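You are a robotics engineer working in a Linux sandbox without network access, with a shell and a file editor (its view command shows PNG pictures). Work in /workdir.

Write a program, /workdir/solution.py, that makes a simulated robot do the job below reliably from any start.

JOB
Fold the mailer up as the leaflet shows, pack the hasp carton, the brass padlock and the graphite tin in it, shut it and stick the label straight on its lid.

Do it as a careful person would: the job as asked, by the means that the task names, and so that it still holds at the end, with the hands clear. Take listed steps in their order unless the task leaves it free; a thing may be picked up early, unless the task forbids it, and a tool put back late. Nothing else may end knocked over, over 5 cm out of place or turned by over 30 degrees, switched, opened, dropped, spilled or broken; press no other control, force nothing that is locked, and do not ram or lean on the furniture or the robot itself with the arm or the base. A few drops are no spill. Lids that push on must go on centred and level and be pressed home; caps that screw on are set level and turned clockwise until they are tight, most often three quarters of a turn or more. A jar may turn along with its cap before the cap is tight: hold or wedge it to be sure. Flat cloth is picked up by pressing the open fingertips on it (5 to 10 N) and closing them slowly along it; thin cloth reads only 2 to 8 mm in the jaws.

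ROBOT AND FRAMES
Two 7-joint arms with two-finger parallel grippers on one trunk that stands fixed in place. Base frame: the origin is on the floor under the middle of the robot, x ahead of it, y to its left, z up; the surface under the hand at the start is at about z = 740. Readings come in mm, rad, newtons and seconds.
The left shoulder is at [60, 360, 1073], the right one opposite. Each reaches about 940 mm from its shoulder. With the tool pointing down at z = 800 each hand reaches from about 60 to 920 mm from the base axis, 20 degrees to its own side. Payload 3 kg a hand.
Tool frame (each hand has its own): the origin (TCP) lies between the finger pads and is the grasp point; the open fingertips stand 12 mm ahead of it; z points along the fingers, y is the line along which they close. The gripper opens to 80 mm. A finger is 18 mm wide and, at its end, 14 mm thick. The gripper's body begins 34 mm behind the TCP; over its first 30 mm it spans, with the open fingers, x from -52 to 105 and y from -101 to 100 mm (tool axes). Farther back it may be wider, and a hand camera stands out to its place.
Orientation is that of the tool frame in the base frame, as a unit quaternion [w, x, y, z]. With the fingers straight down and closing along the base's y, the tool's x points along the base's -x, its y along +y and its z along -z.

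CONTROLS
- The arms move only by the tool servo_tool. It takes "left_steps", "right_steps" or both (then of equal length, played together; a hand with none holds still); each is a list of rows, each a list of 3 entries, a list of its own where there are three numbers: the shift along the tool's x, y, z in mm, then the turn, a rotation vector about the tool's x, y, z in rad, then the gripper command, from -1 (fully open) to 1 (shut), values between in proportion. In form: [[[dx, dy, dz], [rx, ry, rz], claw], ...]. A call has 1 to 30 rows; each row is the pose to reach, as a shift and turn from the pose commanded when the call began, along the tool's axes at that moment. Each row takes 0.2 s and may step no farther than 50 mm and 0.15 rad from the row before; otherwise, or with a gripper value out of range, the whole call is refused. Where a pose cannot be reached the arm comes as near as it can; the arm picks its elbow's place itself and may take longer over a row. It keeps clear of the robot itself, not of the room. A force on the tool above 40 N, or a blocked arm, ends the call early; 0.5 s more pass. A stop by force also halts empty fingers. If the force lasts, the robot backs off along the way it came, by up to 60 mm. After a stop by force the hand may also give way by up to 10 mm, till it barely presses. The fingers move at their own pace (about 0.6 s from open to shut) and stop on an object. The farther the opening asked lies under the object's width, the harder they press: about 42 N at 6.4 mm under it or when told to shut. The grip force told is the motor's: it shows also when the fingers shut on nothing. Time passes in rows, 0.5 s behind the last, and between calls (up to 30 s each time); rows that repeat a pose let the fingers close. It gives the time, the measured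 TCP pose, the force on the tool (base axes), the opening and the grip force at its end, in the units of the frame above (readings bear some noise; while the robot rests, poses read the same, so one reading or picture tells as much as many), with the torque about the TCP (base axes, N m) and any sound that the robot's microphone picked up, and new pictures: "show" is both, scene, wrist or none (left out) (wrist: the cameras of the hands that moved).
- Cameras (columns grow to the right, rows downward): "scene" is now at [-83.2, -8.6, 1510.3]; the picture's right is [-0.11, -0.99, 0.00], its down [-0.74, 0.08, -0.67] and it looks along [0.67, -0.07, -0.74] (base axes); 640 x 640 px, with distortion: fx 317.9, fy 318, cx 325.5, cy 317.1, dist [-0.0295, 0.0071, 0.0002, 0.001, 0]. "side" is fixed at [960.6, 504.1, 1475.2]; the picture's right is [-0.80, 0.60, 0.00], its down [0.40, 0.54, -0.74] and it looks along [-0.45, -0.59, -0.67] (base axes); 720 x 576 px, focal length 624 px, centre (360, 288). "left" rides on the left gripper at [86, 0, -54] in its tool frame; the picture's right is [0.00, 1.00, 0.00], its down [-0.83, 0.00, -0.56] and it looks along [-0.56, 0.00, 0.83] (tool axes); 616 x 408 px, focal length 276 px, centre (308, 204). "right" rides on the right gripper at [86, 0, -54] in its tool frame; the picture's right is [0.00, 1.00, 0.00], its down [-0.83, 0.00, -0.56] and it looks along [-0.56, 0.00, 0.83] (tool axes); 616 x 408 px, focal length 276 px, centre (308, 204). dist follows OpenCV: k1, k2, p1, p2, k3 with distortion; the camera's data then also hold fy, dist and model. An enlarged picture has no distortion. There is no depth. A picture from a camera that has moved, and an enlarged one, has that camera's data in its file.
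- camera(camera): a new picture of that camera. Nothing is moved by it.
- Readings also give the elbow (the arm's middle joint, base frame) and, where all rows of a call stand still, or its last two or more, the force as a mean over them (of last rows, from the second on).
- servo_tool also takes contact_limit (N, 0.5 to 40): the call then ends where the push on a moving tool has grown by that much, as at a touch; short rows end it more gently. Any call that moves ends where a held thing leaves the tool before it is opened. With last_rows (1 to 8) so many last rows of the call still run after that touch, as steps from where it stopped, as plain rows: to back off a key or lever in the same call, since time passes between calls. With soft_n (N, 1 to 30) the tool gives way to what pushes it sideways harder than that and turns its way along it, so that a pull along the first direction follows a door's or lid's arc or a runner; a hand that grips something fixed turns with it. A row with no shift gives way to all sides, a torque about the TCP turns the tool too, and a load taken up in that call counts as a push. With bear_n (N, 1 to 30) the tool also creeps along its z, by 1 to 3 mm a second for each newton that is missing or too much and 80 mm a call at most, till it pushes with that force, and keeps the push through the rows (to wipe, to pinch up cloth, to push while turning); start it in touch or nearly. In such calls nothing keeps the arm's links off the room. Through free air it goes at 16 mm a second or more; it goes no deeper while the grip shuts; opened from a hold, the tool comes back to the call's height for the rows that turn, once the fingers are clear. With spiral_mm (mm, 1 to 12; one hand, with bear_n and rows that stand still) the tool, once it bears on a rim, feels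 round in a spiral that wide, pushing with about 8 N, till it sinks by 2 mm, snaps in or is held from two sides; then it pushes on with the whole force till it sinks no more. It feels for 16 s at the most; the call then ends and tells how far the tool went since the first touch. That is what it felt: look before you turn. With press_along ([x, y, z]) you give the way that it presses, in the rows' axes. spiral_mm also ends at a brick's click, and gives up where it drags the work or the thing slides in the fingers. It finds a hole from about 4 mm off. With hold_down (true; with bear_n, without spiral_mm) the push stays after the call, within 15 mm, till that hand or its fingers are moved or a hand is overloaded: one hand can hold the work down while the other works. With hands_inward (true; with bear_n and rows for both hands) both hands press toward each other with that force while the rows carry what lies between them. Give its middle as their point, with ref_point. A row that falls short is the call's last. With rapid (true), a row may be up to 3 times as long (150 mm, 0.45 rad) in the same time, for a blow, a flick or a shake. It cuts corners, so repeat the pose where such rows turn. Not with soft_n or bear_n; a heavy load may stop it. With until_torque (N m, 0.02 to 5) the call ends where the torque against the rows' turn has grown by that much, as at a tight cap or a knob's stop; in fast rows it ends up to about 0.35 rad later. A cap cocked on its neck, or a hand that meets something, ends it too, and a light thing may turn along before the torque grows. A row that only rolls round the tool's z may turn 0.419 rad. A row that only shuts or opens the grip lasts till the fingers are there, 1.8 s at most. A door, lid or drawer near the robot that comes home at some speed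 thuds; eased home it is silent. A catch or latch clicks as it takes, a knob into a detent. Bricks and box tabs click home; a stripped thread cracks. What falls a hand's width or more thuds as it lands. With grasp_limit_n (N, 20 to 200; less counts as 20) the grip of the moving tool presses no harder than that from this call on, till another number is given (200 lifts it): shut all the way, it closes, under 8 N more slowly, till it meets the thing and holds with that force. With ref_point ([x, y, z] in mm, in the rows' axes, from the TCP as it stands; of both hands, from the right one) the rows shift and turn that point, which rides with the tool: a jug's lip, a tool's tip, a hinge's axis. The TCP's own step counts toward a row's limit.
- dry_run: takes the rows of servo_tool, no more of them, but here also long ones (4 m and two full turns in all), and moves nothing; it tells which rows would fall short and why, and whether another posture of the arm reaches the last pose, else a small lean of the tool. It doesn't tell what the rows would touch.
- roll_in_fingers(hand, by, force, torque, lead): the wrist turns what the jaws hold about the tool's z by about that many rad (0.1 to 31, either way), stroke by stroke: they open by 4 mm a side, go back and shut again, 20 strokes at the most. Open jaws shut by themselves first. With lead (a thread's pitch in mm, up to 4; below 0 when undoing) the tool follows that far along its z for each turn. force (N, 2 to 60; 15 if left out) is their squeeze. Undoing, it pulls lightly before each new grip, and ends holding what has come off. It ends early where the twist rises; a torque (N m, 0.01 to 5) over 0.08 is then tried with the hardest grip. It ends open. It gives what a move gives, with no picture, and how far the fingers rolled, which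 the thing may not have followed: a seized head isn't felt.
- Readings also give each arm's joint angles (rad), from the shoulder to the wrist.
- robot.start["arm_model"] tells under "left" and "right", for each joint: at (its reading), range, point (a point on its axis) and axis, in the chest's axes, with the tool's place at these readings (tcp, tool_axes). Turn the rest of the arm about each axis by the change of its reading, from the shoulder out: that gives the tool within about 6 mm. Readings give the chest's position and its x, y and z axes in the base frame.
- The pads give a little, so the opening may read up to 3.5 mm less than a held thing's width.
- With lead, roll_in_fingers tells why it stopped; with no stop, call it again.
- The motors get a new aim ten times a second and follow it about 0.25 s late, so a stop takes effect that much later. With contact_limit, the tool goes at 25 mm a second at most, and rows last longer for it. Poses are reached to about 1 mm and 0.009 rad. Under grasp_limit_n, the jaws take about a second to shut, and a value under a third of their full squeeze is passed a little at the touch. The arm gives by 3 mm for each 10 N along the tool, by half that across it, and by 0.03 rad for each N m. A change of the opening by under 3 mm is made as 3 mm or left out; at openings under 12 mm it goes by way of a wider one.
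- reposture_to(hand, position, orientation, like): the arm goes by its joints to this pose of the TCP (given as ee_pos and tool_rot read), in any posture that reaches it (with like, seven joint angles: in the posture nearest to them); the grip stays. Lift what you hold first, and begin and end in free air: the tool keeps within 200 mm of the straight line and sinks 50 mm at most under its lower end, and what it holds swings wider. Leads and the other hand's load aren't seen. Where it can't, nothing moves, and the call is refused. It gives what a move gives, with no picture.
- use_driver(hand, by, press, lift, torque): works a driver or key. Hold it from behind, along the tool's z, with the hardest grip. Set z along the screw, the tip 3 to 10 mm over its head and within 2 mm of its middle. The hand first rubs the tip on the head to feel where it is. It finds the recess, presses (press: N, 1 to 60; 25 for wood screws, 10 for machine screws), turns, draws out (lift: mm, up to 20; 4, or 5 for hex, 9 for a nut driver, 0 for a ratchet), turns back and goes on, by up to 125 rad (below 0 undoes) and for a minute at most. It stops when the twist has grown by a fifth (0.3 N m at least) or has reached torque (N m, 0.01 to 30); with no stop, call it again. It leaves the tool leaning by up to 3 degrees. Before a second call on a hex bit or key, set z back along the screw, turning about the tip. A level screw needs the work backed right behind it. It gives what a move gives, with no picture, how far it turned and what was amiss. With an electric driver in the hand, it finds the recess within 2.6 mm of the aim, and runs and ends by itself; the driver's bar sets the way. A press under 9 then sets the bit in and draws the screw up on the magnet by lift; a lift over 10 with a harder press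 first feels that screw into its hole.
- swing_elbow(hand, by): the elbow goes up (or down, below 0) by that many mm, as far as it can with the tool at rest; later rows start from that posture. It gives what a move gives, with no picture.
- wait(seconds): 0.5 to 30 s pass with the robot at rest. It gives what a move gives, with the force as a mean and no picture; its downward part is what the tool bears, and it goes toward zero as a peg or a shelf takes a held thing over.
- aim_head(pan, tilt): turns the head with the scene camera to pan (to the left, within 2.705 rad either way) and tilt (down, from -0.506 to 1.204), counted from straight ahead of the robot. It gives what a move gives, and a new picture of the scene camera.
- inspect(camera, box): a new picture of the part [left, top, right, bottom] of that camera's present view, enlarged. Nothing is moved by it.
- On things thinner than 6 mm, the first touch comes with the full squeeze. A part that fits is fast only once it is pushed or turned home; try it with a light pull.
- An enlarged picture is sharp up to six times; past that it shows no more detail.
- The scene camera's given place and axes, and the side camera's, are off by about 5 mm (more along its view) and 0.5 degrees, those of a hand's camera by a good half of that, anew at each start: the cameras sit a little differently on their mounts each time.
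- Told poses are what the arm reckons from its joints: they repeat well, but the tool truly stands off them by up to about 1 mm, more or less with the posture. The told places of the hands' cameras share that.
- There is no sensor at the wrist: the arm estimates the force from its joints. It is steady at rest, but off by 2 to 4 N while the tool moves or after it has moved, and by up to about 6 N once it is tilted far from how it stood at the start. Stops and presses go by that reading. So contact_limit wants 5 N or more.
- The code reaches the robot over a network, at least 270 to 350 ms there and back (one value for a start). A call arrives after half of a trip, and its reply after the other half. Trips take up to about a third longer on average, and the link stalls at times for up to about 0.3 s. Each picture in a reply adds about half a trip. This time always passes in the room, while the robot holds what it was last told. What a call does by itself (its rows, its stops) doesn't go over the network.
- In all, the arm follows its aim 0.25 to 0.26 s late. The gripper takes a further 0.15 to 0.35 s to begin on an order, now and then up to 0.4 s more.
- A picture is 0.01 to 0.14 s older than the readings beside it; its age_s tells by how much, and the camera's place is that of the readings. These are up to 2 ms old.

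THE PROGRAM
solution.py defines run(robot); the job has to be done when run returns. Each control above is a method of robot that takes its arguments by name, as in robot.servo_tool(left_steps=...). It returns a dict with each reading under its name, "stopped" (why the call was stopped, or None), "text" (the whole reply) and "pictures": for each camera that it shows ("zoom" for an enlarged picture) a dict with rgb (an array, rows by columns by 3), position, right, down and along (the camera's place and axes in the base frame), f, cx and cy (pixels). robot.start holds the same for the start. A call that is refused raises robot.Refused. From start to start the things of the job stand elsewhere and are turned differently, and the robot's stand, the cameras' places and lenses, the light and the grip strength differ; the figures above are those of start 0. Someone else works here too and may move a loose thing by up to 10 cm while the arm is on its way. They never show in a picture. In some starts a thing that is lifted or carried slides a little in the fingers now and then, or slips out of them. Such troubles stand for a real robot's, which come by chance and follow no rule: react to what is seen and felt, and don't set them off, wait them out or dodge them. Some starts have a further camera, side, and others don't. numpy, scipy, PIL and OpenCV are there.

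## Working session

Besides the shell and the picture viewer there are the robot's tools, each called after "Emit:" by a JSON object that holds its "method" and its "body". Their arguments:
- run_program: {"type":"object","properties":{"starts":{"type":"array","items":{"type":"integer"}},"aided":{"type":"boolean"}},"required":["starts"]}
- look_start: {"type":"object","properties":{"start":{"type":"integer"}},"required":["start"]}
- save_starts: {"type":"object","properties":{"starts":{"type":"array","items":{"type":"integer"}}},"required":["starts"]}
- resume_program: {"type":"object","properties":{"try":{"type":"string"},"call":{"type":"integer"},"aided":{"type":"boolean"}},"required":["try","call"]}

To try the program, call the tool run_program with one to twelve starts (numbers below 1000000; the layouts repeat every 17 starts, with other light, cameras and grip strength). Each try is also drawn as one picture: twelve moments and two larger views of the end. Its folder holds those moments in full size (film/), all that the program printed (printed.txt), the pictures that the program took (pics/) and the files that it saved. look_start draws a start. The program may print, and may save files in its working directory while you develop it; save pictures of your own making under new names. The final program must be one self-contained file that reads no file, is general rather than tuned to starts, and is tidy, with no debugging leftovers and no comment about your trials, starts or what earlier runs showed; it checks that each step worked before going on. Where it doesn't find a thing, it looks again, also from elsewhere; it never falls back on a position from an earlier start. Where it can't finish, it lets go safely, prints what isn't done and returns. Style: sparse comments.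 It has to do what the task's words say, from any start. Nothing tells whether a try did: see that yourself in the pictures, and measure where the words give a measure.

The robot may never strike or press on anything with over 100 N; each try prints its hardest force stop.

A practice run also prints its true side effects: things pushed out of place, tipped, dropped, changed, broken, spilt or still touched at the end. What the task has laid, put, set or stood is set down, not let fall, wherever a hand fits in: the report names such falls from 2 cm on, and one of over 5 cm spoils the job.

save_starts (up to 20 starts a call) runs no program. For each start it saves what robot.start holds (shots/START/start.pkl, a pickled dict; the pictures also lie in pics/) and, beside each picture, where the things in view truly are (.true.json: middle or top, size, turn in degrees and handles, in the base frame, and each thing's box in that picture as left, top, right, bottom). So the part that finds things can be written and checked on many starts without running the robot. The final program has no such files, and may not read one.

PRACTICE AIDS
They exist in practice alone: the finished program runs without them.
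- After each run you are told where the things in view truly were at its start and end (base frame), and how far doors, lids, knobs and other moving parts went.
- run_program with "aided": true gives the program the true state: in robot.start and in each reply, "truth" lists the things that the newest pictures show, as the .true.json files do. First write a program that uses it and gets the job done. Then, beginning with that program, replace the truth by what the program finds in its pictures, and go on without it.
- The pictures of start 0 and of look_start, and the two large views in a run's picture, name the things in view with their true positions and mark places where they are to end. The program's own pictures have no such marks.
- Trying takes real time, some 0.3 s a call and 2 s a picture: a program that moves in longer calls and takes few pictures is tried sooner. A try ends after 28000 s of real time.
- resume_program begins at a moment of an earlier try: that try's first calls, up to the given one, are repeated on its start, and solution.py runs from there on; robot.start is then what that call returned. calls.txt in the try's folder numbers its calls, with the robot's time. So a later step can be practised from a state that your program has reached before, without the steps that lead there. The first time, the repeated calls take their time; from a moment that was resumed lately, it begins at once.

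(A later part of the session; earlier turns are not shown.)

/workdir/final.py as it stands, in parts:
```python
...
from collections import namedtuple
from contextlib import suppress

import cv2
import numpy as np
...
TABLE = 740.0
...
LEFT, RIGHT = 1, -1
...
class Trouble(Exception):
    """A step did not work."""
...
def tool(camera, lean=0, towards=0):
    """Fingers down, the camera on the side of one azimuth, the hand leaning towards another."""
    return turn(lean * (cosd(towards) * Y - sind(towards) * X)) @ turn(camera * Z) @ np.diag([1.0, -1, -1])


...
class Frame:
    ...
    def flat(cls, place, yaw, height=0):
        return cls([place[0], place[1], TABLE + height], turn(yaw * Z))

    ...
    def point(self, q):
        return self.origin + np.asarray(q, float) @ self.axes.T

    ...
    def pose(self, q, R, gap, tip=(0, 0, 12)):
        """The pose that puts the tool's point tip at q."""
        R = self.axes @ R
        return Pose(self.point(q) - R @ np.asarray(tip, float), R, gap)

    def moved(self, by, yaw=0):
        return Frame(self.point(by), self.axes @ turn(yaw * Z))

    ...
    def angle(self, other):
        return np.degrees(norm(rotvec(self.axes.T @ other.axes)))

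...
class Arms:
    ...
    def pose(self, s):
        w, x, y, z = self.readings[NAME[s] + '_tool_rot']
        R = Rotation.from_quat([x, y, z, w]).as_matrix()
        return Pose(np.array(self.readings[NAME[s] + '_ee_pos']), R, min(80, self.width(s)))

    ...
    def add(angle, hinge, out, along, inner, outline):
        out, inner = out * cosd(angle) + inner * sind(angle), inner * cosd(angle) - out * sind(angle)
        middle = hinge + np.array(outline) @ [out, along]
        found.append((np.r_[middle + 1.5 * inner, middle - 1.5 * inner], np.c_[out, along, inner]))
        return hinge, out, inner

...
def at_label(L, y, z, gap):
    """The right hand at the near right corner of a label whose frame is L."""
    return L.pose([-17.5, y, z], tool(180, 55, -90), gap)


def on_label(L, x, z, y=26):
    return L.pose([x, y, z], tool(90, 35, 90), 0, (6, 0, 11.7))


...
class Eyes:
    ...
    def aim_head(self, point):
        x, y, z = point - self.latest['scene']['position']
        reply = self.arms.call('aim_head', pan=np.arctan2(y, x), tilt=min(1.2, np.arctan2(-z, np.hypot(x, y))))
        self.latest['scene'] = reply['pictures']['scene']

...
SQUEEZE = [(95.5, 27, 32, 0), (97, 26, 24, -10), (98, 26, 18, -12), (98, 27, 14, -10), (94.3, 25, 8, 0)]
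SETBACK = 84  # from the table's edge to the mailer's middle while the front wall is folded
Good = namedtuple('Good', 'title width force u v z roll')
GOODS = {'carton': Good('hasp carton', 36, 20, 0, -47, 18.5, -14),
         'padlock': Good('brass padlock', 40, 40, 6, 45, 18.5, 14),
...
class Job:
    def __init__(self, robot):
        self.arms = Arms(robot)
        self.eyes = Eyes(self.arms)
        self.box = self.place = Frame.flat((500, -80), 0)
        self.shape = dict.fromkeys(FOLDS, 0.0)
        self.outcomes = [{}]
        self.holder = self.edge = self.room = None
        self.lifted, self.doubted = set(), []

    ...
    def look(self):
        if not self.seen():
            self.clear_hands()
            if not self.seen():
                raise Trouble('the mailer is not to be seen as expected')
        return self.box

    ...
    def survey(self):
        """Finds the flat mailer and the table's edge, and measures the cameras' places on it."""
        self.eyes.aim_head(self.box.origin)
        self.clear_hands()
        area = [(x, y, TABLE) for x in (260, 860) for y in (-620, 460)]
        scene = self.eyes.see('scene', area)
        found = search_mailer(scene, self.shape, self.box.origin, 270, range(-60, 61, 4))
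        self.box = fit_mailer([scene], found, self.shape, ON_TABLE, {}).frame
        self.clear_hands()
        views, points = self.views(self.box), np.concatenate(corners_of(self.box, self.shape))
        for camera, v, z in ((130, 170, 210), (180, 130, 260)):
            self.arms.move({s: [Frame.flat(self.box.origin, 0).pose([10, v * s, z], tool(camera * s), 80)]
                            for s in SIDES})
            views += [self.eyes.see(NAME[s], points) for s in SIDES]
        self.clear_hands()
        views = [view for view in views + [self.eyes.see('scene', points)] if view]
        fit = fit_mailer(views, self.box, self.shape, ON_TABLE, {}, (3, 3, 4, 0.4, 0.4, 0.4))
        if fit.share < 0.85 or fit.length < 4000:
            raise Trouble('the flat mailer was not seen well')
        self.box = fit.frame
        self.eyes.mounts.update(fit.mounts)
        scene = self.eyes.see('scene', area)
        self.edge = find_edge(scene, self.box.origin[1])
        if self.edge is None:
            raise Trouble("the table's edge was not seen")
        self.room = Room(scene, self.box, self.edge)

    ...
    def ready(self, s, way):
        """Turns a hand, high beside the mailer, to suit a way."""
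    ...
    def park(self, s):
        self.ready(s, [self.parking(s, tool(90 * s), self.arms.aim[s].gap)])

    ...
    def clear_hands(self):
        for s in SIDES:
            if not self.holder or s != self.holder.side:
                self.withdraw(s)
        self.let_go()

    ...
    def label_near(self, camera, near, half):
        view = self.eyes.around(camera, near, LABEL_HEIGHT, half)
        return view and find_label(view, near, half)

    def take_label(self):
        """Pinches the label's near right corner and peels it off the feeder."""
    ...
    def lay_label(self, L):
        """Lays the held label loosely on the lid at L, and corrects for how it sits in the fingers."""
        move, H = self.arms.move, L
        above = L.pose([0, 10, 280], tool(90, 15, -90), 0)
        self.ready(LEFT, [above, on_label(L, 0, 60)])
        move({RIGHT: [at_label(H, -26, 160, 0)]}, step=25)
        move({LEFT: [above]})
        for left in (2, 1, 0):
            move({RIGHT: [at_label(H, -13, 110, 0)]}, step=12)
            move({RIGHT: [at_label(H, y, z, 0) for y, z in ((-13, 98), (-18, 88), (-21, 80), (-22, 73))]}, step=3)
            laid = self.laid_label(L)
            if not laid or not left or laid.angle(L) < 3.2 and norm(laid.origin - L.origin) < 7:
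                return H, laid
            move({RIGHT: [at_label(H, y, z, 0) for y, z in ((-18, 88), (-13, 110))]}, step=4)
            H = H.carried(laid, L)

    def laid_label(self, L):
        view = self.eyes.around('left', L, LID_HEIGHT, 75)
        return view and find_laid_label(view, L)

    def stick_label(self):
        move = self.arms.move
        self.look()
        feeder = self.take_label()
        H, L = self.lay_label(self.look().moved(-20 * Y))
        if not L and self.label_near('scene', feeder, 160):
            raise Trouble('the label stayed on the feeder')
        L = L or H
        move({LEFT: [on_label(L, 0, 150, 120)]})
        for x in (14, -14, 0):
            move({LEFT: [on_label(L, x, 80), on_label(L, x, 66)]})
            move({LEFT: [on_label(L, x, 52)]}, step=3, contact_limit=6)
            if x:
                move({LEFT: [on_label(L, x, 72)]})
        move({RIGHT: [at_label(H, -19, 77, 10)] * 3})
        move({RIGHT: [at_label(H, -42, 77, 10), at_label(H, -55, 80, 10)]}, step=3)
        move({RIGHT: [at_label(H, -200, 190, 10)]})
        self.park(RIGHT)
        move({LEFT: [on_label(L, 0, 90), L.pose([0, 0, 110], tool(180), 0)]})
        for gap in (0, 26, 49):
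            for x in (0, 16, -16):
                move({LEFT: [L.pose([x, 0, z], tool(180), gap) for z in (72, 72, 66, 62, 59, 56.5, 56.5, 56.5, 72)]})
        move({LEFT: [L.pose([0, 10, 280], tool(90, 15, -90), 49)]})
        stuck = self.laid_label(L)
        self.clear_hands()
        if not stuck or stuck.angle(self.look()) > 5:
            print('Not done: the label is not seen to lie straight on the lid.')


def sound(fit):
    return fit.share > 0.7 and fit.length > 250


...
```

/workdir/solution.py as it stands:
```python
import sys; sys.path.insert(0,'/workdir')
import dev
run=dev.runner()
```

```bash
cd /workdir; grep -h 'laid\[' runs/085_start*/log.txt | awk '{print $2=="None"?"none":"ok"}' | sort | uniq -c; python3 - <<'E'
def sub(p,a,b):
    s=open(p).read(); assert s.count(a)==1,(p,a,s.count(a)); open(p,'w').write(s.replace(a,b))
sub('src/a_base.py','from contextlib import suppress\n','from contextlib import suppress\nfrom itertools import cycle\n')
sub('src/a_base.py','def on_label(L, x, z, y=26):','''def above_label(L):
    return L.pose([0, 10, 280], tool(90, 15, -90), 0)


def on_label(L, x, z, y=26):''')
J='src/c_job.py'
sub(J,'''        self.box = self.place = Frame.flat((500, -80), 0)
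''','''        self.gazes = cycle(((500, -80), (520, 140), (520, -300)))
''')
sub(J,'self.holder = self.edge = self.room = None','self.box = self.place = self.holder = self.edge = self.room = None')
sub(J,'''        self.eyes.aim_head(self.box.origin)
        self.clear_hands()
        area = [(x, y, TABLE) for x in (260, 860) for y in (-620, 460)]
''','''        self.box = Frame.flat(next(self.gazes), 0)
        self.eyes.aim_head(self.box.origin)
        self.clear_hands()
        area = self.box.point([(x, y, 0) for x in (-240, 360) for y in (-540, 540)])
''')
sub(J,"SETBACK = 84  # from the table's edge to the mailer's middle while the front wall is folded\n","SETBACK = 84  # from the table's edge to the mailer's middle while the front wall is folded\nLABEL_PLACE = -20 * Y  # on the lid, as the leaflet shows it\n")
sub(J,'''        above = L.pose([0, 10, 280], tool(90, 15, -90), 0)
        self.ready(LEFT, [above, on_label(L, 0, 60)])
''','''        self.ready(LEFT, [above_label(L), on_label(L, 0, 60)])
''')
sub(J,'        move({LEFT: [above]})\n','        move({LEFT: [above_label(L)]})\n')
s=open(J).read()
a=s.index('    def stick_label(self):'); b=s.index('def sound(fit)')
s=s[:a]+'''    def label_on_lid(self):
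        self.clear_hands()
        L = self.look().moved(LABEL_PLACE)
        self.ready(LEFT, [above_label(L), on_label(L, 0, 60)])
        self.arms.move({LEFT: [above_label(L)]})
        return self.laid_label(L)

    def tack_label(self):
        """The right hand brings the label, and lets go once the left one has pressed its free end down."""
        move = self.arms.move
        self.clear_hands()
        self.look()
        feeder = self.take_label()
        self.lifted.add('label')
        H, L = self.lay_label(self.look().moved(LABEL_PLACE))
        if not L and self.label_near('scene', feeder, 160):
            raise Trouble('the label stayed on the feeder')
        L = L or H
        move({LEFT: [on_label(L, 0, 150, 120)]})
        for x in (14, -14, 0):
            move({LEFT: [on_label(L, x, 80), on_label(L, x, 66)]})
            move({LEFT: [on_label(L, x, 52)]}, step=3, contact_limit=6)
            if x:
                move({LEFT: [on_label(L, x, 72)]})
        move({RIGHT: [at_label(H, -19, 77, 10)] * 3})
        move({RIGHT: [at_label(H, -42, 77, 10), at_label(H, -55, 80, 10)]}, step=3)
        move({RIGHT: [at_label(H, -200, 190, 10)]})
        self.park(RIGHT)
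        move({LEFT: [on_label(L, 0, 90)]})
        return L

    def stick_label(self):
        L = 'label' in self.lifted and self.label_on_lid() or self.tack_label()
        self.arms.move({LEFT: [L.pose([0, 0, 110], tool(180), 0)]})
        for gap in (0, 26, 49):
            for x in (0, 16, -16):
                self.arms.move({LEFT: [L.pose([x, 0, z], tool(180), gap)
                                       for z in (72, 72, 66, 62, 59, 56.5, 56.5, 56.5, 72)]})
        stuck = self.label_on_lid()
        self.clear_hands()
        if not stuck or stuck.angle(self.box) > 5:
            raise Trouble('the label is not seen to lie straight on the lid')


'''+s[b:]
open(J,'w').write(s)
E
./build; grep -n 'self.place' src/c_job.py | cut -c1-140; python3 -m pyflakes final.py 2>&1 | head; python3 - <<'E'
import re,ast
s=open('/workdir/final.py').read(); t=ast.parse(s)
names=[n.name for n in ast.walk(t) if isinstance(n,(ast.FunctionDef,ast.ClassDef))]+[x.id for n in t.body if isinstance(n,ast.Assign) for tg in n.targets for x in ast.walk(tg) if isinstance(x,ast.Name)]
print([n for n in set(names) if len(re.findall(r'\b'+n+r'\b',s))<2], len(s.split('\n')))
print(re.findall(r'truth|open\(|pickle|import dev',s))
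E
grep -n '#' final.py | grep -v -- '------' | cut -c1-150
```

```text
     24 ok
31:        self.box = self.place = self.holder = self.edge = self.room = None
116:            near = Frame.flat(self.place.point([u, v, 0]), 0)
208:        rest, place = self.shape['front'], self.place.moved(aside * Y)
252:        if self.box.distance(self.place.moved(aside * Y)) > 30 and self.lift() > 85:
314:        self.place = self.room.place(self.box, np.arange(self.edge + SETBACK, 560, 10), -70, 160)
527:            self.slide(max(-135, self.place.local(spot.origin)[1] - 245))
python3.13: No module named pyflakes
[] 1543
[]
800:# Folding the back wall by the lid: roll, back wall, lid's slope, slack along u, front wall.
804:# Creasing a side wall: roll, its angle, radius of the finger, lean of the hand.
808:# Squeezing its tabs in: the outer finger's v and z, the opening, lean of the hand.
810:SETBACK = 84  # from the table's edge to the mailer's middle while the front wall is folded
811:LABEL_PLACE = -20 * Y  # on the lid, as the leaflet shows it
1039:        # The card can cling to a pad; sliding down along the wall frees it.
1067:            # The fingertips feel slowly for the table, and then skim just above it.
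1224:                # Pinched, the tabs stand over their slots and the fingers drag them in; the palm seats them.
1233:            # Ears that the clamp has opened would block the left wall, so the fingertips push them back.
```

```bash
cd /workdir; cp final.py solution.py; cp -r src src_086; python3 -c "import solution; print(solution.run)"; md5sum solution.py
```

```text
<function run at 0x7f2eb4bb8fe0>
deef5749034e42dab96fdd51719f93f5  solution.py
```

Emit:
{"method": "run_program", "body": {"starts": [312,313,314,315,316,317,318,319,320,321,322,323]}}

```text
start 312: the program ran to its end; ended at 374 s after 266 calls; force stops 1, the hardest at 40 N; side effects: none; picture: runs/086_start312/film.png
truly, at the start (base frame, mm): mailer middle [514.0, -155.0, 741.0], turned -68.0 degrees; hasp carton middle [624.0, 150.0, 757.0], turned -93.0 degrees; mailer inside top [517.0, -153.0, 743.0], turned -68.0 degrees; brass padlock middle [555.0, 159.0, 757.0], turned -12.0 degrees; graphite tin middle [696.0, 142.0, 757.0], turned -96.0 degrees; label middle [523.0, -520.0, 816.0], turned -101.0 degrees; order board middle [624.0, 150.0, 744.0], turned -96.0 degrees; mailer left inner wall middle [445.0, 18.0, 741.0], turned to 0.0 degrees (shut 90.0, open 0.0); mailer right front ear middle [478.0, -293.0, 741.0], turned to -0.0 degrees (shut 90.0, open 0.0); mailer left back ear middle [549.0, -17.0, 741.0], turned to 0.0 degrees (shut 90.0, open 0.0); mailer left wall top middle [456.0, -11.0, 741.0], turned to 0.0 degrees (shut 90.0, open 0.0); mailer right outer wall middle [559.0, -269.0, 741.0], turned to -0.0 degrees (shut 90.0, open 0.0); mailer right wall top middle [571.0, -299.0, 741.0], turned to 0.0 degrees (shut 90.0, open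 0.0); mailer left lid wing middle [634.0, 4.0, 741.0], turned to 0.0 degrees (shut 90.0, open 0.0); mailer left outer wall middle [468.0, -41.0, 741.0], turned to -0.0 degrees (shut 90.0, open 0.0); mailer right inner wall middle [583.0, -328.0, 741.0], turned to 0.0 degrees (shut 90.0, open 0.0)
truly, at the end (base frame, mm): mailer middle [425.0, -195.0, 787.0], turned -87.0 degrees; hasp carton middle [624.0, 150.0, 757.0], turned -93.0 degrees; mailer inside top [428.0, -195.0, 785.0], turned -87.0 degrees; brass padlock middle [555.0, 159.0, 757.0], turned -12.0 degrees; graphite tin middle [696.0, 142.0, 757.0], turned -96.0 degrees; label middle [523.0, -520.0, 816.0], turned -101.0 degrees; mailer right front ear middle [415.0, -310.0, 853.0], turned to -1.2 degrees (shut 90.0, open 0.0); mailer right inner wall middle [440.0, -380.0, 790.0], turned to 1.1 degrees (shut 90.0, open 0.0); label feeder middle [580.0, -531.0, 777.0], turned -101.0 degrees; mailer right wall top middle [434.0, -349.0, 787.0], turned to 7.6 degrees (shut 90.0, open 0.0); mailer right outer wall middle [432.0, -317.0, 787.0], turned to 0.3 degrees (shut 90.0, open 0.0); mailer left inner wall middle [415.0, -8.0, 787.0], turned to -0.0 degrees (shut 90.0, open 0.0); order board middle [624.0, 150.0, 744.0], turned -96.0 degrees; mailer left wall top middle [416.0, -40.0, 787.0], turned to 0.0 degrees (shut 90.0, open 0.0); mailer left front ear middle [422.0, -103.0, 836.0], turned to 85.1 degrees (shut 90.0, open 0.0); mailer right back ear middle [493.0, -306.0, 748.0], turned to -0.7 degrees (shut 90.0, open 0.0)
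truly, parts that move: mailer left inner wall turns from 90 (shut) to 0 (open) degrees: 0 at the start, 0 to 0 on the way, -0 at the end; mailer right front ear turns from 90 (shut) to 0 (open) degrees: -0 at the start, -2.9 to -0 on the way, -1.2 at the end; mailer left back ear turns from 90 (shut) to 0 (open) degrees: 0 at the start, -6 to 149.9 on the way, 86.4 at the end; mailer left wall top turns from 90 (shut) to 0 (open) degrees: 0 at the start, 0 to 0.1 on the way, 0 at the end; mailer right outer wall turns from 90 (shut) to 0 (open) degrees: -0 at the start, -0 to 2.5 on the way, 0.3 at the end; mailer right wall top turns from 90 (shut) to 0 (open) degrees: 0 at the start, 0 to 18.2 on the way, 7.6 at the end; mailer left lid wing turns from 90 (shut) to 0 (open) degrees: 0 at the start, 0 to 1.8 on the way, 0.9 at the end; mailer left outer wall turns from 90 (shut) to 0 (open) degrees: -0 at the start, -0 to 1.6 on the way, 0.5 at the end
stopped in row 5 (right hand): the force on the tool passed its limit at 40 N (the readings are from after the stop); the commanded pose is now the measured one
the mailer is not to be seen as expected
the mailer is not to be seen as expected
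the mailer is not to be seen as expected
the mailer is not to be seen as expected
the mailer is not to be seen as expected
the mailer is not to be seen as expected
the mailer is not to be seen as expected
the mailer is not to be seen as expected
Not done: fold the right ears; crease the right wall; lock the right wall; crease the left wall; lock the left wall; crease the tuck flap; pack the hasp carton; pack the brass padlock; pack the graphite tin; fold the left wing; fold the right wing; shut the lid; stick the label

start 313: the program ran to its end; ended at 916 s after 480 calls; force stops 0; side effects: none; picture: runs/086_start313/film.png
truly, at the start (base frame, mm): mailer middle [540.0, -132.0, 741.0], turned -100.0 degrees; hasp carton middle [557.0, 204.0, 757.0], turned 65.0 degrees; mailer inside top [544.0, -132.0, 743.0], turned -100.0 degrees; brass padlock middle [618.0, 170.0, 757.0], turned 146.0 degrees; graphite tin middle [494.0, 239.0, 757.0], turned 62.0 degrees; label middle [600.0, -377.0, 816.0], turned -118.0 degrees; mailer right back ear middle [603.0, -259.0, 741.0], turned to 0.0 degrees (shut 90.0, open 0.0); label feeder middle [651.0, -404.0, 777.0], turned -118.0 degrees; mailer right wall top middle [514.0, -284.0, 741.0], turned to 0.0 degrees (shut 90.0, open 0.0); mailer right outer wall middle [519.0, -253.0, 741.0], turned to -0.0 degrees (shut 90.0, open 0.0); mailer right inner wall middle [508.0, -316.0, 741.0], turned to 0.0 degrees (shut 90.0, open 0.0); order board middle [557.0, 204.0, 744.0], turned 62.0 degrees; mailer right lid wing middle [690.0, -263.0, 741.0], turned to 0.0 degrees (shut 90.0, open 0.0); mailer back wall middle [625.0, -146.0, 741.0], turned to -0.0 degrees (shut 90.0, open 0.0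); mailer right front ear middle [438.0, -231.0, 741.0], turned to -0.0 degrees (shut 90.0, open 0.0); mailer lid middle [707.0, -161.0, 741.0], turned to -0.0 degrees (shut 90.0, open 0.0)
truly, at the end (base frame, mm): mailer middle [478.0, -110.0, 741.0], turned -91.0 degrees; hasp carton middle [478.0, -156.0, 751.0], turned 180.0 degrees; mailer inside top [482.0, -110.0, 743.0], turned -91.0 degrees; brass padlock middle [487.0, -63.0, 751.0], turned -90.0 degrees; graphite tin middle [479.0, -110.0, 751.0], turned 61.0 degrees; label middle [479.0, -130.0, 799.0], turned -89.0 degrees; order board middle [557.0, 204.0, 744.0], turned 62.0 degrees; label feeder middle [651.0, -404.0, 777.0], turned -118.0 degrees; mailer right wall top middle [477.0, -200.0, 800.0], turned to 90.0 degrees (shut 90.0, open 0.0); mailer left wall top middle [479.0, -20.0, 800.0], turned to 88.3 degrees (shut 90.0, open 0.0); mailer right outer wall middle [477.0, -203.0, 771.0], turned to 89.5 degrees (shut 90.0, open 0.0); mailer left outer wall middle [479.0, -16.0, 771.0], turned to 89.5 degrees (shut 90.0, open 0.0); mailer right lid wing middle [478.0, -192.0, 776.0], turned to 88.9 degrees (shut 90.0, open 0.0); mailer right inner wall middle [477.0, -196.0, 771.0], turned to 89.3 degrees (shut 90.0, open 0.0); mailer right back ear middle [508.0, -200.0, 769.0], turned to 89.5 degrees (shut 90.0, open 0.0); mailer left lid wing middle [480.0, -28.0, 776.0], turned to 88.9 degrees (shut 90.0, open 0.0)
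truly, parts that move: mailer right back ear turns from 90 (shut) to 0 (open) degrees: 0 at the start, -1 to 144.7 on the way, 89.5 at the end; mailer right wall top turns from 90 (shut) to 0 (open) degrees: 0 at the start, 0 to 98.9 on the way, 90 at the end; mailer right outer wall turns from 90 (shut) to 0 (open) degrees: -0 at the start, -0 to 90.4 on the way, 89.5 at the end; mailer right inner wall turns from 90 (shut) to 0 (open) degrees: 0 at the start, 0 to 104.8 on the way, 89.3 at the end; mailer right lid wing turns from 90 (shut) to 0 (open) degrees: 0 at the start, 0 to 153.3 on the way, 88.9 at the end; mailer back wall turns from 90 (shut) to 0 (open) degrees: -0 at the start, -0.2 to 137.9 on the way, 90.9 at the end; mailer right front ear turns from 90 (shut) to 0 (open) degrees: -0 at the start, -4.3 to 146.7 on the way, 89.5 at the end; mailer lid turns from 90 (shut) to 0 (open) degrees: -0 at the start, -55.6 to 91.5 on the way, 91.5 at the end
The mailer is folded, packed, shut and labelled.

start 314: the program ran to its end; ended at 891 s after 477 calls; force stops 0; side effects: none; picture: runs/086_start314/film.png
truly, at the start (base frame, mm): mailer middle [445.0, -55.0, 741.0], turned -78.0 degrees; hasp carton middle [546.0, 239.0, 757.0], turned -88.0 degrees; mailer inside top [449.0, -54.0, 743.0], turned -78.0 degrees; brass padlock middle [476.0, 241.0, 757.0], turned -7.0 degrees; graphite tin middle [618.0, 238.0, 757.0], turned -91.0 degrees; label middle [478.0, -403.0, 816.0], turned -116.0 degrees; order board middle [546.0, 239.0, 744.0], turned -91.0 degrees; mailer left inner wall middle [407.0, 128.0, 741.0], turned to 0.0 degrees (shut 90.0, open 0.0); mailer left wall top middle [414.0, 97.0, 741.0],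 turned to 0.0 degrees (shut 90.0, open 0.0); mailer left back ear middle [504.0, 74.0, 741.0], turned to 0.0 degrees (shut 90.0, open 0.0); mailer right lid wing middle [632.0, -122.0, 741.0], turned to 0.0 degrees (shut 90.0, open 0.0); mailer left outer wall middle [420.0, 65.0, 741.0], turned to -0.0 degrees (shut 90.0, open 0.0); mailer right back ear middle [550.0, -151.0, 741.0], turned to 0.0 degrees (shut 90.0, open 0.0); mailer left lid wing middle [591.0, 80.0, 741.0], turned to 0.0 degrees (shut 90.0, open 0.0); mailer lid middle [611.0, -21.0, 741.0], turned to -0.0 degrees (shut 90.0, open 0.0); mailer right wall top middle [476.0, -207.0, 741.0], turned to 0.0 degrees (shut 90.0, open 0.0)
truly, at the end (base frame, mm): mailer middle [490.0, -71.0, 741.0], turned -90.0 degrees; hasp carton middle [490.0, -119.0, 751.0], turned 0.0 degrees; mailer inside top [494.0, -71.0, 743.0], turned -90.0 degrees; brass padlock middle [479.0, -24.0, 751.0], turned 90.0 degrees; graphite tin middle [494.0, -73.0, 751.0], turned -91.0 degrees; label middle [490.0, -92.0, 799.0], turned -89.0 degrees; label feeder middle [530.0, -428.0, 777.0], turned -116.0 degrees; order board middle [546.0, 239.0, 744.0], turned -91.0 degrees; mailer right wall top middle [490.0, -161.0, 800.0], turned to 88.4 degrees (shut 90.0, open 0.0); mailer left wall top middle [490.0, 19.0, 800.0], turned to 88.4 degrees (shut 90.0, open 0.0); mailer right outer wall middle [490.0, -165.0, 771.0], turned to 89.5 degrees (shut 90.0, open 0.0); mailer left outer wall middle [490.0, 22.0, 771.0], turned to 89.5 degrees (shut 90.0, open 0.0); mailer right lid wing middle [491.0, -153.0, 776.0], turned to 88.9 degrees (shut 90.0, open 0.0); mailer left lid wing middle [491.0, 11.0, 776.0], turned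 to 88.9 degrees (shut 90.0, open 0.0); mailer right inner wall middle [490.0, -157.0, 771.0], turned to 90.9 degrees (shut 90.0, open 0.0); mailer right front ear middle [458.0, -161.0, 769.0], turned to 89.5 degrees (shut 90.0, open 0.0)
truly, parts that move: mailer left inner wall turns from 90 (shut) to 0 (open) degrees: 0 at the start, 0 to 111.3 on the way, 90.9 at the end; mailer left wall top turns from 90 (shut) to 0 (open) degrees: 0 at the start, 0 to 99.4 on the way, 88.4 at the end; mailer left back ear turns from 90 (shut) to 0 (open) degrees: 0 at the start, -3.2 to 146.8 on the way, 89.5 at the end; mailer right lid wing turns from 90 (shut) to 0 (open) degrees: 0 at the start, 0 to 154 on the way, 88.9 at the end; mailer left outer wall turns from 90 (shut) to 0 (open) degrees: -0 at the start, -0 to 90.4 on the way, 89.5 at the end; mailer right back ear turns from 90 (shut) to 0 (open) degrees: 0 at the start, -1.2 to 145.7 on the way, 89.5 at the end; mailer left lid wing turns from 90 (shut) to 0 (open) degrees: 0 at the start, 0 to 154.3 on the way, 88.9 at the end; mailer lid turns from 90 (shut) to 0 (open) degrees: -0 at the start, -55.4 to 91.5 on the way, 91.5 at the end
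The mailer is folded, packed, shut and labelled.

start 315: the program ran to its end; ended at 902 s after 477 calls; force stops 0; side effects: none; picture: runs/086_start315/film.png
truly, at the start (base frame, mm): mailer middle [503.0, -142.0, 741.0], turned -110.0 degrees; hasp carton middle [537.0, 186.0, 757.0], turned -90.0 degrees; mailer inside top [507.0, -143.0, 743.0], turned -110.0 degrees; brass padlock middle [468.0, 190.0, 757.0], turned -9.0 degrees; graphite tin middle [609.0, 182.0, 757.0], turned -93.0 degrees; label middle [540.0, -467.0, 816.0], turned -121.0 degrees; order board middle [537.0, 186.0, 744.0], turned -93.0 degrees; mailer right lid wing middle [628.0, -296.0, 741.0], turned to 0.0 degrees (shut 90.0, open 0.0); mailer right back ear middle [543.0, -278.0, 741.0], turned to 0.0 degrees (shut 90.0, open 0.0); mailer lid middle [662.0, -199.0, 741.0], turned to -0.0 degrees (shut 90.0, open 0.0); mailer back wall middle [583.0, -171.0, 741.0], turned to -0.0 degrees (shut 90.0, open 0.0); mailer left inner wall middle [566.0, 34.0, 741.0], turned to 0.0 degrees (shut 90.0, open 0.0); mailer tuck flap middle [738.0, -226.0, 741.0], turned to -0.0 degrees (shut 90.0, open 0.0); mailer right outer wall middle [461.0, -257.0, 741.0], turned to -0.0 degrees (shut 90.0, open 0.0); mailer left wall top middle [555.0, 4.0, 741.0], turned to 0.0 degrees (shut 90.0, open 0.0); mailer right wall top middle [450.0, -287.0, 741.0], turned to 0.0 degrees (shut 90.0, open 0.0)
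truly, at the end (base frame, mm): mailer middle [490.0, -131.0, 741.0], turned -90.0 degrees; hasp carton middle [489.0, -179.0, 751.0], turned -1.0 degrees; mailer inside top [494.0, -131.0, 743.0], turned -90.0 degrees; brass padlock middle [480.0, -85.0, 751.0], turned 90.0 degrees; graphite tin middle [493.0, -134.0, 751.0], turned -93.0 degrees; label middle [492.0, -152.0, 799.0], turned -89.0 degrees; label feeder middle [589.0, -497.0, 777.0], turned -121.0 degrees; order board middle [537.0, 186.0, 744.0], turned -93.0 degrees; mailer right wall top middle [490.0, -221.0, 800.0], turned to 90.2 degrees (shut 90.0, open 0.0); mailer left wall top middle [491.0, -41.0, 800.0], turned to 89.5 degrees (shut 90.0, open 0.0); mailer right outer wall middle [490.0, -224.0, 771.0], turned to 89.5 degrees (shut 90.0, open 0.0); mailer left outer wall middle [491.0, -37.0, 771.0], turned to 89.5 degrees (shut 90.0, open 0.0); mailer right lid wing middle [491.0, -213.0, 776.0], turned to 88.9 degrees (shut 90.0, open 0.0); mailer left lid wing middle [491.0, -48.0, 776.0], turned to 88.9 degrees (shut 90.0, open 0.0); mailer right inner wall middle [490.0, -217.0, 771.0], turned to 89.1 degrees (shut 90.0, open 0.0); mailer left inner wall middle [491.0, -44.0, 771.0], turned to 89.8 degrees (shut 90.0, open 0.0)
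truly, parts that move: mailer right lid wing turns from 90 (shut) to 0 (open) degrees: 0 at the start, 0 to 153.1 on the way, 88.9 at the end; mailer right back ear turns from 90 (shut) to 0 (open) degrees: 0 at the start, -1 to 146.6 on the way, 89.5 at the end; mailer lid turns from 90 (shut) to 0 (open) degrees: -0 at the start, -56.4 to 91.5 on the way, 91.5 at the end; mailer back wall turns from 90 (shut) to 0 (open) degrees: -0 at the start, -0.6 to 138.7 on the way, 90.9 at the end; mailer left inner wall turns from 90 (shut) to 0 (open) degrees: 0 at the start, 0 to 98.9 on the way, 89.8 at the end; mailer tuck flap turns from 90 (shut) to 0 (open) degrees: -0 at the start, -0 to 114.1 on the way, 88 at the end; mailer right outer wall turns from 90 (shut) to 0 (open) degrees: -0 at the start, -0 to 90.4 on the way, 89.5 at the end; mailer left wall top turns from 90 (shut) to 0 (open) degrees: 0 at the start, 0 to 99.3 on the way, 89.5 at the end
The mailer is folded, packed, shut and labelled.

start 316: the program ran to its end; ended at 904 s after 484 calls; force stops 0; side effects: none; picture: runs/086_start316/film.png
truly, at the start (base frame, mm): mailer middle [574.0, -125.0, 741.0], turned -61.0 degrees; hasp carton middle [682.0, 242.0, 757.0], turned -107.0 degrees; mailer inside top [578.0, -123.0, 743.0], turned -61.0 degrees; brass padlock middle [617.0, 267.0, 757.0], turned -26.0 degrees; graphite tin middle [750.0, 218.0, 757.0], turned -110.0 degrees; label middle [565.0, -456.0, 816.0], turned -67.0 degrees; mailer right outer wall middle [634.0, -232.0, 741.0], turned to -0.0 degrees (shut 90.0, open 0.0); order board middle [682.0, 242.0, 744.0], turned -110.0 degrees; mailer right wall top middle [649.0, -260.0, 741.0],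 turned to 0.0 degrees (shut 90.0, open 0.0); mailer right front ear middle [556.0, -266.0, 741.0], turned to -0.0 degrees (shut 90.0, open 0.0); mailer right inner wall middle [665.0, -288.0, 741.0], turned to 0.0 degrees (shut 90.0, open 0.0); mailer right back ear middle [703.0, -185.0, 741.0], turned to 0.0 degrees (shut 90.0, open 0.0); mailer front wall middle [500.0, -167.0, 741.0], turned to 0.0 degrees (shut 90.0, open 0.0); label feeder middle [618.0, -433.0, 777.0], turned -67.0 degrees; mailer back wall middle [649.0, -83.0, 741.0], turned to -0.0 degrees (shut 90.0, open 0.0); mailer right lid wing middle [773.0, -132.0, 741.0], turned to 0.0 degrees (shut 90.0, open 0.0)
truly, at the end (base frame, mm): mailer middle [527.0, -73.0, 741.0], turned -89.0 degrees; hasp carton middle [528.0, -121.0, 751.0], turned -1.0 degrees; mailer inside top [531.0, -72.0, 743.0], turned -89.0 degrees; brass padlock middle [517.0, -27.0, 751.0], turned 91.0 degrees; graphite tin middle [531.0, -75.0, 751.0], turned -109.0 degrees; label middle [529.0, -94.0, 799.0], turned -89.0 degrees; label feeder middle [618.0, -433.0, 777.0], turned -67.0 degrees; mailer left wall top middle [526.0, 18.0, 800.0], turned to 88.2 degrees (shut 90.0, open 0.0); mailer right wall top middle [528.0, -163.0, 800.0], turned to 89.1 degrees (shut 90.0, open 0.0); order board middle [682.0, 242.0, 744.0], turned -110.0 degrees; mailer left outer wall middle [526.0, 21.0, 771.0], turned to 89.5 degrees (shut 90.0, open 0.0); mailer right outer wall middle [528.0, -166.0, 771.0], turned to 89.5 degrees (shut 90.0, open 0.0); mailer left lid wing middle [527.0, 10.0, 776.0], turned to 88.9 degrees (shut 90.0, open 0.0); mailer right lid wing middle [528.0, -155.0, 776.0], turned to 88.9 degrees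 (shut 90.0, open 0.0); mailer right front ear middle [496.0, -163.0, 769.0], turned to 89.5 degrees (shut 90.0, open 0.0); mailer left front ear middle [494.0, 17.0, 769.0], turned to 89.5 degrees (shut 90.0, open 0.0)
truly, parts that move: mailer right outer wall turns from 90 (shut) to 0 (open) degrees: -0 at the start, -0 to 90.4 on the way, 89.5 at the end; mailer right wall top turns from 90 (shut) to 0 (open) degrees: 0 at the start, 0 to 98.9 on the way, 89.1 at the end; mailer right front ear turns from 90 (shut) to 0 (open) degrees: -0 at the start, -3.5 to 146.2 on the way, 89.5 at the end; mailer right inner wall turns from 90 (shut) to 0 (open) degrees: 0 at the start, 0 to 106.1 on the way, 90.2 at the end; mailer right back ear turns from 90 (shut) to 0 (open) degrees: 0 at the start, -1.1 to 144.5 on the way, 89.5 at the end; mailer front wall turns from 90 (shut) to 0 (open) degrees: 0 at the start, 0 to 136.3 on the way, 89.4 at the end; mailer back wall turns from 90 (shut) to 0 (open) degrees: -0 at the start, -0.6 to 139.6 on the way, 90.9 at the end; mailer right lid wing turns from 90 (shut) to 0 (open) degrees: 0 at the start, 0 to 151.5 on the way, 88.9 at the end
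The mailer is folded, packed, shut and labelled.

start 317: the program ran to its end; ended at 924 s after 484 calls; force stops 0; side effects: none; picture: runs/086_start317/film.png
truly, at the start (base frame, mm): mailer middle [522.0, -133.0, 741.0], turned -113.0 degrees; hasp carton middle [589.0, 202.0, 757.0], turned -94.0 degrees; mailer inside top [526.0, -134.0, 743.0], turned -113.0 degrees; brass padlock middle [520.0, 212.0, 757.0], turned -13.0 degrees; graphite tin middle [661.0, 193.0, 757.0], turned -97.0 degrees; label middle [556.0, -448.0, 816.0], turned -108.0 degrees; order board middle [589.0, 202.0, 744.0], turned -97.0 degrees; label feeder middle [611.0, -467.0, 777.0], turned -108.0 degrees; mailer right lid wing middle [640.0, -294.0, 741.0], turned to 0.0 degrees (shut 90.0, open 0.0); mailer right back ear middle [556.0, -271.0, 741.0], turned to 0.0 degrees (shut 90.0, open 0.0); mailer left inner wall middle [595.0, 39.0, 741.0], turned to 0.0 degrees (shut 90.0, open 0.0); mailer right inner wall middle [450.0, -305.0, 741.0], turned to 0.0 degrees (shut 90.0, open 0.0); mailer right wall top middle [463.0, -276.0, 741.0], turned to 0.0 degrees (shut 90.0, open 0.0); mailer right outer wall middle [475.0, -246.0, 741.0], turned to -0.0 degrees (shut 90.0, open 0.0); mailer left wall top middle [582.0, 10.0, 741.0], turned to 0.0 degrees (shut 90.0, open 0.0); mailer lid middle [679.0, -198.0, 741.0], turned to -0.0 degrees (shut 90.0, open 0.0)
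truly, at the end (base frame, mm): mailer middle [507.0, -116.0, 741.0], turned -90.0 degrees; hasp carton middle [506.0, -162.0, 751.0], turned -1.0 degrees; mailer inside top [511.0, -116.0, 743.0], turned -90.0 degrees; brass padlock middle [499.0, -70.0, 751.0], turned 90.0 degrees; graphite tin middle [509.0, -118.0, 751.0], turned -98.0 degrees; label middle [508.0, -136.0, 799.0], turned -89.0 degrees; label feeder middle [611.0, -466.0, 777.0], turned -109.0 degrees; order board middle [589.0, 202.0, 744.0], turned -97.0 degrees; mailer right wall top middle [507.0, -206.0, 800.0], turned to 88.8 degrees (shut 90.0, open 0.0); mailer left wall top middle [508.0, -26.0, 800.0], turned to 89.2 degrees (shut 90.0, open 0.0); mailer right outer wall middle [507.0, -210.0, 771.0], turned to 89.5 degrees (shut 90.0, open 0.0); mailer left outer wall middle [508.0, -23.0, 771.0], turned to 89.5 degrees (shut 90.0, open 0.0); mailer right lid wing middle [507.0, -199.0, 776.0], turned to 88.9 degrees (shut 90.0, open 0.0); mailer left lid wing middle [508.0, -34.0, 776.0], turned to 88.9 degrees (shut 90.0, open 0.0); mailer right inner wall middle [507.0, -203.0, 771.0], turned to 90.5 degrees (shut 90.0, open 0.0); mailer right back ear middle [538.0, -206.0, 769.0], turned to 89.5 degrees (shut 90.0, open 0.0)
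truly, parts that move: mailer right lid wing turns from 90 (shut) to 0 (open) degrees: 0 at the start, 0 to 153.8 on the way, 88.9 at the end; mailer right back ear turns from 90 (shut) to 0 (open) degrees: 0 at the start, -0.9 to 146.7 on the way, 89.5 at the end; mailer left inner wall turns from 90 (shut) to 0 (open) degrees: 0 at the start, 0 to 98.9 on the way, 90.1 at the end; mailer right inner wall turns from 90 (shut) to 0 (open) degrees: 0 at the start, 0 to 111.5 on the way, 90.5 at the end; mailer right wall top turns from 90 (shut) to 0 (open) degrees: 0 at the start, 0 to 98.2 on the way, 88.8 at the end; mailer right outer wall turns from 90 (shut) to 0 (open) degrees: -0 at the start, -0 to 90.4 on the way, 89.5 at the end; mailer left wall top turns from 90 (shut) to 0 (open) degrees: 0 at the start, 0 to 99.5 on the way, 89.2 at the end; mailer lid turns from 90 (shut) to 0 (open) degrees: -0 at the start, -54.7 to 91.5 on the way, 91.5 at the end
The mailer is folded, packed, shut and labelled.

start 318: the program ran to its end; ended at 973 s after 514 calls; force stops 0; side effects: none; picture: runs/086_start318/film.png
truly, at the start (base frame, mm): mailer middle [456.0, -176.0, 741.0], turned -119.0 degrees; hasp carton middle [454.0, 197.0, 757.0], turned 96.0 degrees; mailer inside top [459.0, -178.0, 743.0], turned -119.0 degrees; brass padlock middle [524.0, 199.0, 757.0], turned 177.0 degrees; graphite tin middle [382.0, 194.0, 757.0], turned 93.0 degrees; label middle [461.0, -478.0, 816.0], turned -102.0 degrees; mailer right back ear middle [473.0, -318.0, 741.0], turned to 0.0 degrees (shut 90.0, open 0.0); mailer right lid wing middle [553.0, -350.0, 741.0], turned to 0.0 degrees (shut 90.0, open 0.0); label feeder middle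 [518.0, -489.0, 777.0], turned -102.0 degrees; mailer right outer wall middle [396.0, -283.0, 741.0], turned to -0.0 degrees (shut 90.0, open 0.0); mailer back wall middle [530.0, -218.0, 741.0], turned to -0.0 degrees (shut 90.0, open 0.0); mailer right wall top middle [380.0, -311.0, 741.0], turned to 0.0 degrees (shut 90.0, open 0.0); mailer lid middle [603.0, -260.0, 741.0], turned to -0.0 degrees (shut 90.0, open 0.0); mailer right inner wall middle [364.0, -339.0, 741.0], turned to 0.0 degrees (shut 90.0, open 0.0); mailer tuck flap middle [673.0, -299.0, 741.0], turned to -0.0 degrees (shut 90.0, open 0.0); order board middle [454.0, 197.0, 744.0], turned 93.0 degrees
truly, at the end (base frame, mm): mailer middle [471.0, -115.0, 741.0], turned -91.0 degrees; hasp carton middle [466.0, -162.0, 751.0], turned 179.0 degrees; mailer inside top [475.0, -115.0, 743.0], turned -91.0 degrees; brass padlock middle [475.0, -68.0, 751.0], turned -91.0 degrees; graphite tin middle [471.0, -118.0, 751.0], turned 98.0 degrees; label middle [474.0, -135.0, 799.0], turned -89.0 degrees; label feeder middle [518.0, -489.0, 777.0], turned -102.0 degrees; order board middle [454.0, 197.0, 744.0], turned 93.0 degrees; mailer right wall top middle [470.0, -205.0, 800.0], turned to 89.9 degrees (shut 90.0, open 0.0); mailer left wall top middle [472.0, -25.0, 800.0], turned to 88.2 degrees (shut 90.0, open 0.0); mailer right outer wall middle [470.0, -208.0, 771.0], turned to 89.5 degrees (shut 90.0, open 0.0); mailer left outer wall middle [473.0, -21.0, 771.0], turned to 89.5 degrees (shut 90.0, open 0.0); mailer right lid wing middle [470.0, -197.0, 776.0], turned to 89.5 degrees (shut 90.0, open 0.0); mailer right inner wall middle [470.0, -201.0, 771.0], turned to 89.4 degrees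 (shut 90.0, open 0.0); mailer right back ear middle [501.0, -206.0, 769.0], turned to 89.5 degrees (shut 90.0, open 0.0); mailer left lid wing middle [473.0, -33.0, 776.0], turned to 88.9 degrees (shut 90.0, open 0.0)
truly, parts that move: mailer right back ear turns from 90 (shut) to 0 (open) degrees: 0 at the start, -1 to 145.1 on the way, 89.5 at the end; mailer right lid wing turns from 90 (shut) to 0 (open) degrees: 0 at the start, 0 to 156 on the way, 89.5 at the end; mailer right outer wall turns from 90 (shut) to 0 (open) degrees: -0 at the start, -0 to 90.4 on the way, 89.5 at the end; mailer back wall turns from 90 (shut) to 0 (open) degrees: -0 at the start, -0.2 to 138.2 on the way, 90.9 at the end; mailer right wall top turns from 90 (shut) to 0 (open) degrees: 0 at the start, 0 to 99.4 on the way, 89.9 at the end; mailer lid turns from 90 (shut) to 0 (open) degrees: -0 at the start, -55.5 to 91.5 on the way, 91.5 at the end; mailer right inner wall turns from 90 (shut) to 0 (open) degrees: 0 at the start, 0 to 101.4 on the way, 89.4 at the end; mailer tuck flap turns from 90 (shut) to 0 (open) degrees: -0 at the start, -0 to 115.6 on the way, 88 at the end
the graphite tin slipped from the fingers
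The mailer is folded, packed, shut and labelled.

start 319: the program ran to its end; ended at 896 s after 475 calls; force stops 0; side effects: none; picture: runs/086_start319/film.png
truly, at the start (base frame, mm): mailer middle [498.0, -19.0, 741.0], turned -78.0 degrees; hasp carton middle [589.0, 318.0, 757.0], turned -94.0 degrees; mailer inside top [502.0, -19.0, 743.0], turned -78.0 degrees; brass padlock middle [520.0, 328.0, 757.0], turned -13.0 degrees; graphite tin middle [660.0, 309.0, 757.0], turned -97.0 degrees; label middle [620.0, -217.0, 816.0], turned -124.0 degrees; mailer right back ear middle [604.0, -114.0, 741.0], turned to 0.0 degrees (shut 90.0, open 0.0); label feeder middle [668.0, -250.0, 777.0], turned -124.0 degrees; mailer right outer wall middle [524.0, -139.0, 741.0], turned to -0.0 degrees (shut 90.0, open 0.0); mailer right wall top middle [531.0, -171.0, 741.0], turned to 0.0 degrees (shut 90.0, open 0.0); mailer right inner wall middle [537.0, -202.0, 741.0], turned to 0.0 degrees (shut 90.0, open 0.0); mailer right lid wing middle [686.0, -84.0, 741.0], turned to 0.0 degrees (shut 90.0, open 0.0); mailer back wall middle [581.0, -1.0, 741.0], turned to -0.0 degrees (shut 90.0, open 0.0); mailer right front ear middle [440.0, -149.0, 741.0], turned to -0.0 degrees (shut 90.0, open 0.0); mailer lid middle [663.0, 17.0, 741.0], turned to -0.0 degrees (shut 90.0, open 0.0); mailer left inner wall middle [458.0, 163.0, 741.0], turned to 0.0 degrees (shut 90.0, open 0.0)
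truly, at the end (base frame, mm): mailer middle [509.0, -1.0, 741.0], turned -90.0 degrees; hasp carton middle [508.0, -49.0, 751.0], turned 0.0 degrees; mailer inside top [513.0, -1.0, 743.0], turned -90.0 degrees; brass padlock middle [501.0, 47.0, 751.0], turned 89.0 degrees; graphite tin middle [513.0, -4.0, 751.0], turned -97.0 degrees; label middle [508.0, -22.0, 799.0], turned -91.0 degrees; order board middle [589.0, 318.0, 744.0], turned -97.0 degrees; label feeder middle [668.0, -249.0, 777.0], turned -124.0 degrees; mailer right wall top middle [508.0, -91.0, 800.0], turned to 89.9 degrees (shut 90.0, open 0.0); mailer left wall top middle [510.0, 90.0, 800.0], turned to 88.8 degrees (shut 90.0, open 0.0); mailer right outer wall middle [508.0, -94.0, 771.0], turned to 89.5 degrees (shut 90.0, open 0.0); mailer left outer wall middle [510.0, 93.0, 771.0], turned to 89.5 degrees (shut 90.0, open 0.0); mailer right lid wing middle [509.0, -83.0, 776.0], turned to 88.9 degrees (shut 90.0, open 0.0); mailer right inner wall middle [508.0, -87.0, 771.0], turned to 89.4 degrees (shut 90.0, open 0.0); mailer right front ear middle [476.0, -91.0, 769.0], turned to 89.5 degrees (shut 90.0, open 0.0); mailer left lid wing middle [510.0, 82.0, 776.0], turned to 88.9 degrees (shut 90.0, open 0.0)
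truly, parts that move: mailer right back ear turns from 90 (shut) to 0 (open) degrees: 0 at the start, -1.3 to 144.9 on the way, 89.5 at the end; mailer right outer wall turns from 90 (shut) to 0 (open) degrees: -0 at the start, -0 to 90.4 on the way, 89.5 at the end; mailer right wall top turns from 90 (shut) to 0 (open) degrees: 0 at the start, 0 to 98.8 on the way, 89.9 at the end; mailer right inner wall turns from 90 (shut) to 0 (open) degrees: 0 at the start, 0 to 105.6 on the way, 89.4 at the end; mailer right lid wing turns from 90 (shut) to 0 (open) degrees: 0 at the start, 0 to 152.3 on the way, 88.9 at the end; mailer back wall turns from 90 (shut) to 0 (open) degrees: -0 at the start, -0.1 to 135.9 on the way, 90.9 at the end; mailer right front ear turns from 90 (shut) to 0 (open) degrees: -0 at the start, -3.9 to 147.4 on the way, 89.5 at the end; mailer lid turns from 90 (shut) to 0 (open) degrees: -0 at the start, -55.3 to 91.5 on the way, 91.5 at the end
The mailer is folded, packed, shut and labelled.

start 320: the program ran to its end; ended at 886 s after 466 calls; force stops 0; side effects: none; picture: runs/086_start320/film.png
truly, at the start (base frame, mm): mailer middle [462.0, -208.0, 741.0], turned -77.0 degrees; hasp carton middle [539.0, 136.0, 757.0], turned -91.0 degrees; mailer inside top [466.0, -207.0, 743.0], turned -77.0 degrees; brass padlock middle [469.0, 142.0, 757.0], turned -10.0 degrees; graphite tin middle [610.0, 131.0, 757.0], turned -94.0 degrees; label middle [556.0, -499.0, 816.0], turned -78.0 degrees; mailer right back ear middle [570.0, -301.0, 741.0], turned to 0.0 degrees (shut 90.0, open 0.0); mailer right outer wall middle [490.0, -327.0, 741.0], turned to -0.0 degrees (shut 90.0, open 0.0); mailer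 right wall top middle [497.0, -359.0, 741.0], turned to 0.0 degrees (shut 90.0, open 0.0); mailer right inner wall middle [505.0, -390.0, 741.0], turned to 0.0 degrees (shut 90.0, open 0.0); mailer back wall middle [545.0, -189.0, 741.0], turned to -0.0 degrees (shut 90.0, open 0.0); mailer right lid wing middle [651.0, -270.0, 741.0], turned to 0.0 degrees (shut 90.0, open 0.0); mailer right front ear middle [406.0, -339.0, 741.0], turned to -0.0 degrees (shut 90.0, open 0.0); mailer lid middle [627.0, -169.0, 741.0], turned to -0.0 degrees (shut 90.0, open 0.0); label feeder middle [612.0, -488.0, 777.0], turned -78.0 degrees; mailer front wall middle [379.0, -228.0, 741.0], turned to 0.0 degrees (shut 90.0, open 0.0)
truly, at the end (base frame, mm): mailer middle [499.0, -179.0, 741.0], turned -90.0 degrees; hasp carton middle [499.0, -229.0, 751.0], turned -1.0 degrees; mailer inside top [503.0, -179.0, 743.0], turned -90.0 degrees; brass padlock middle [491.0, -133.0, 751.0], turned 91.0 degrees; graphite tin middle [501.0, -183.0, 751.0], turned -94.0 degrees; label middle [556.0, -499.0, 816.0], turned -78.0 degrees; label feeder middle [612.0, -488.0, 777.0], turned -78.0 degrees; order board middle [539.0, 136.0, 744.0], turned -94.0 degrees; mailer right lid wing middle [562.0, -262.0, 859.0], turned to 88.1 degrees (shut 90.0, open 0.0); mailer left lid wing middle [562.0, -96.0, 859.0], turned to 86.6 degrees (shut 90.0, open 0.0); mailer right wall top middle [499.0, -270.0, 800.0], turned to 90.4 degrees (shut 90.0, open 0.0); mailer left wall top middle [498.0, -89.0, 800.0], turned to 88.5 degrees (shut 90.0, open 0.0); mailer right outer wall middle [499.0, -273.0, 771.0], turned to 89.5 degrees (shut 90.0, open 0.0); mailer left outer wall middle [498.0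, -86.0, 771.0], turned to 89.5 degrees (shut 90.0, open 0.0); mailer tuck flap middle [595.0, -179.0, 920.0], turned to 52.3 degrees (shut 90.0, open 0.0); mailer right inner wall middle [499.0, -266.0, 771.0], turned to 88.9 degrees (shut 90.0, open 0.0)
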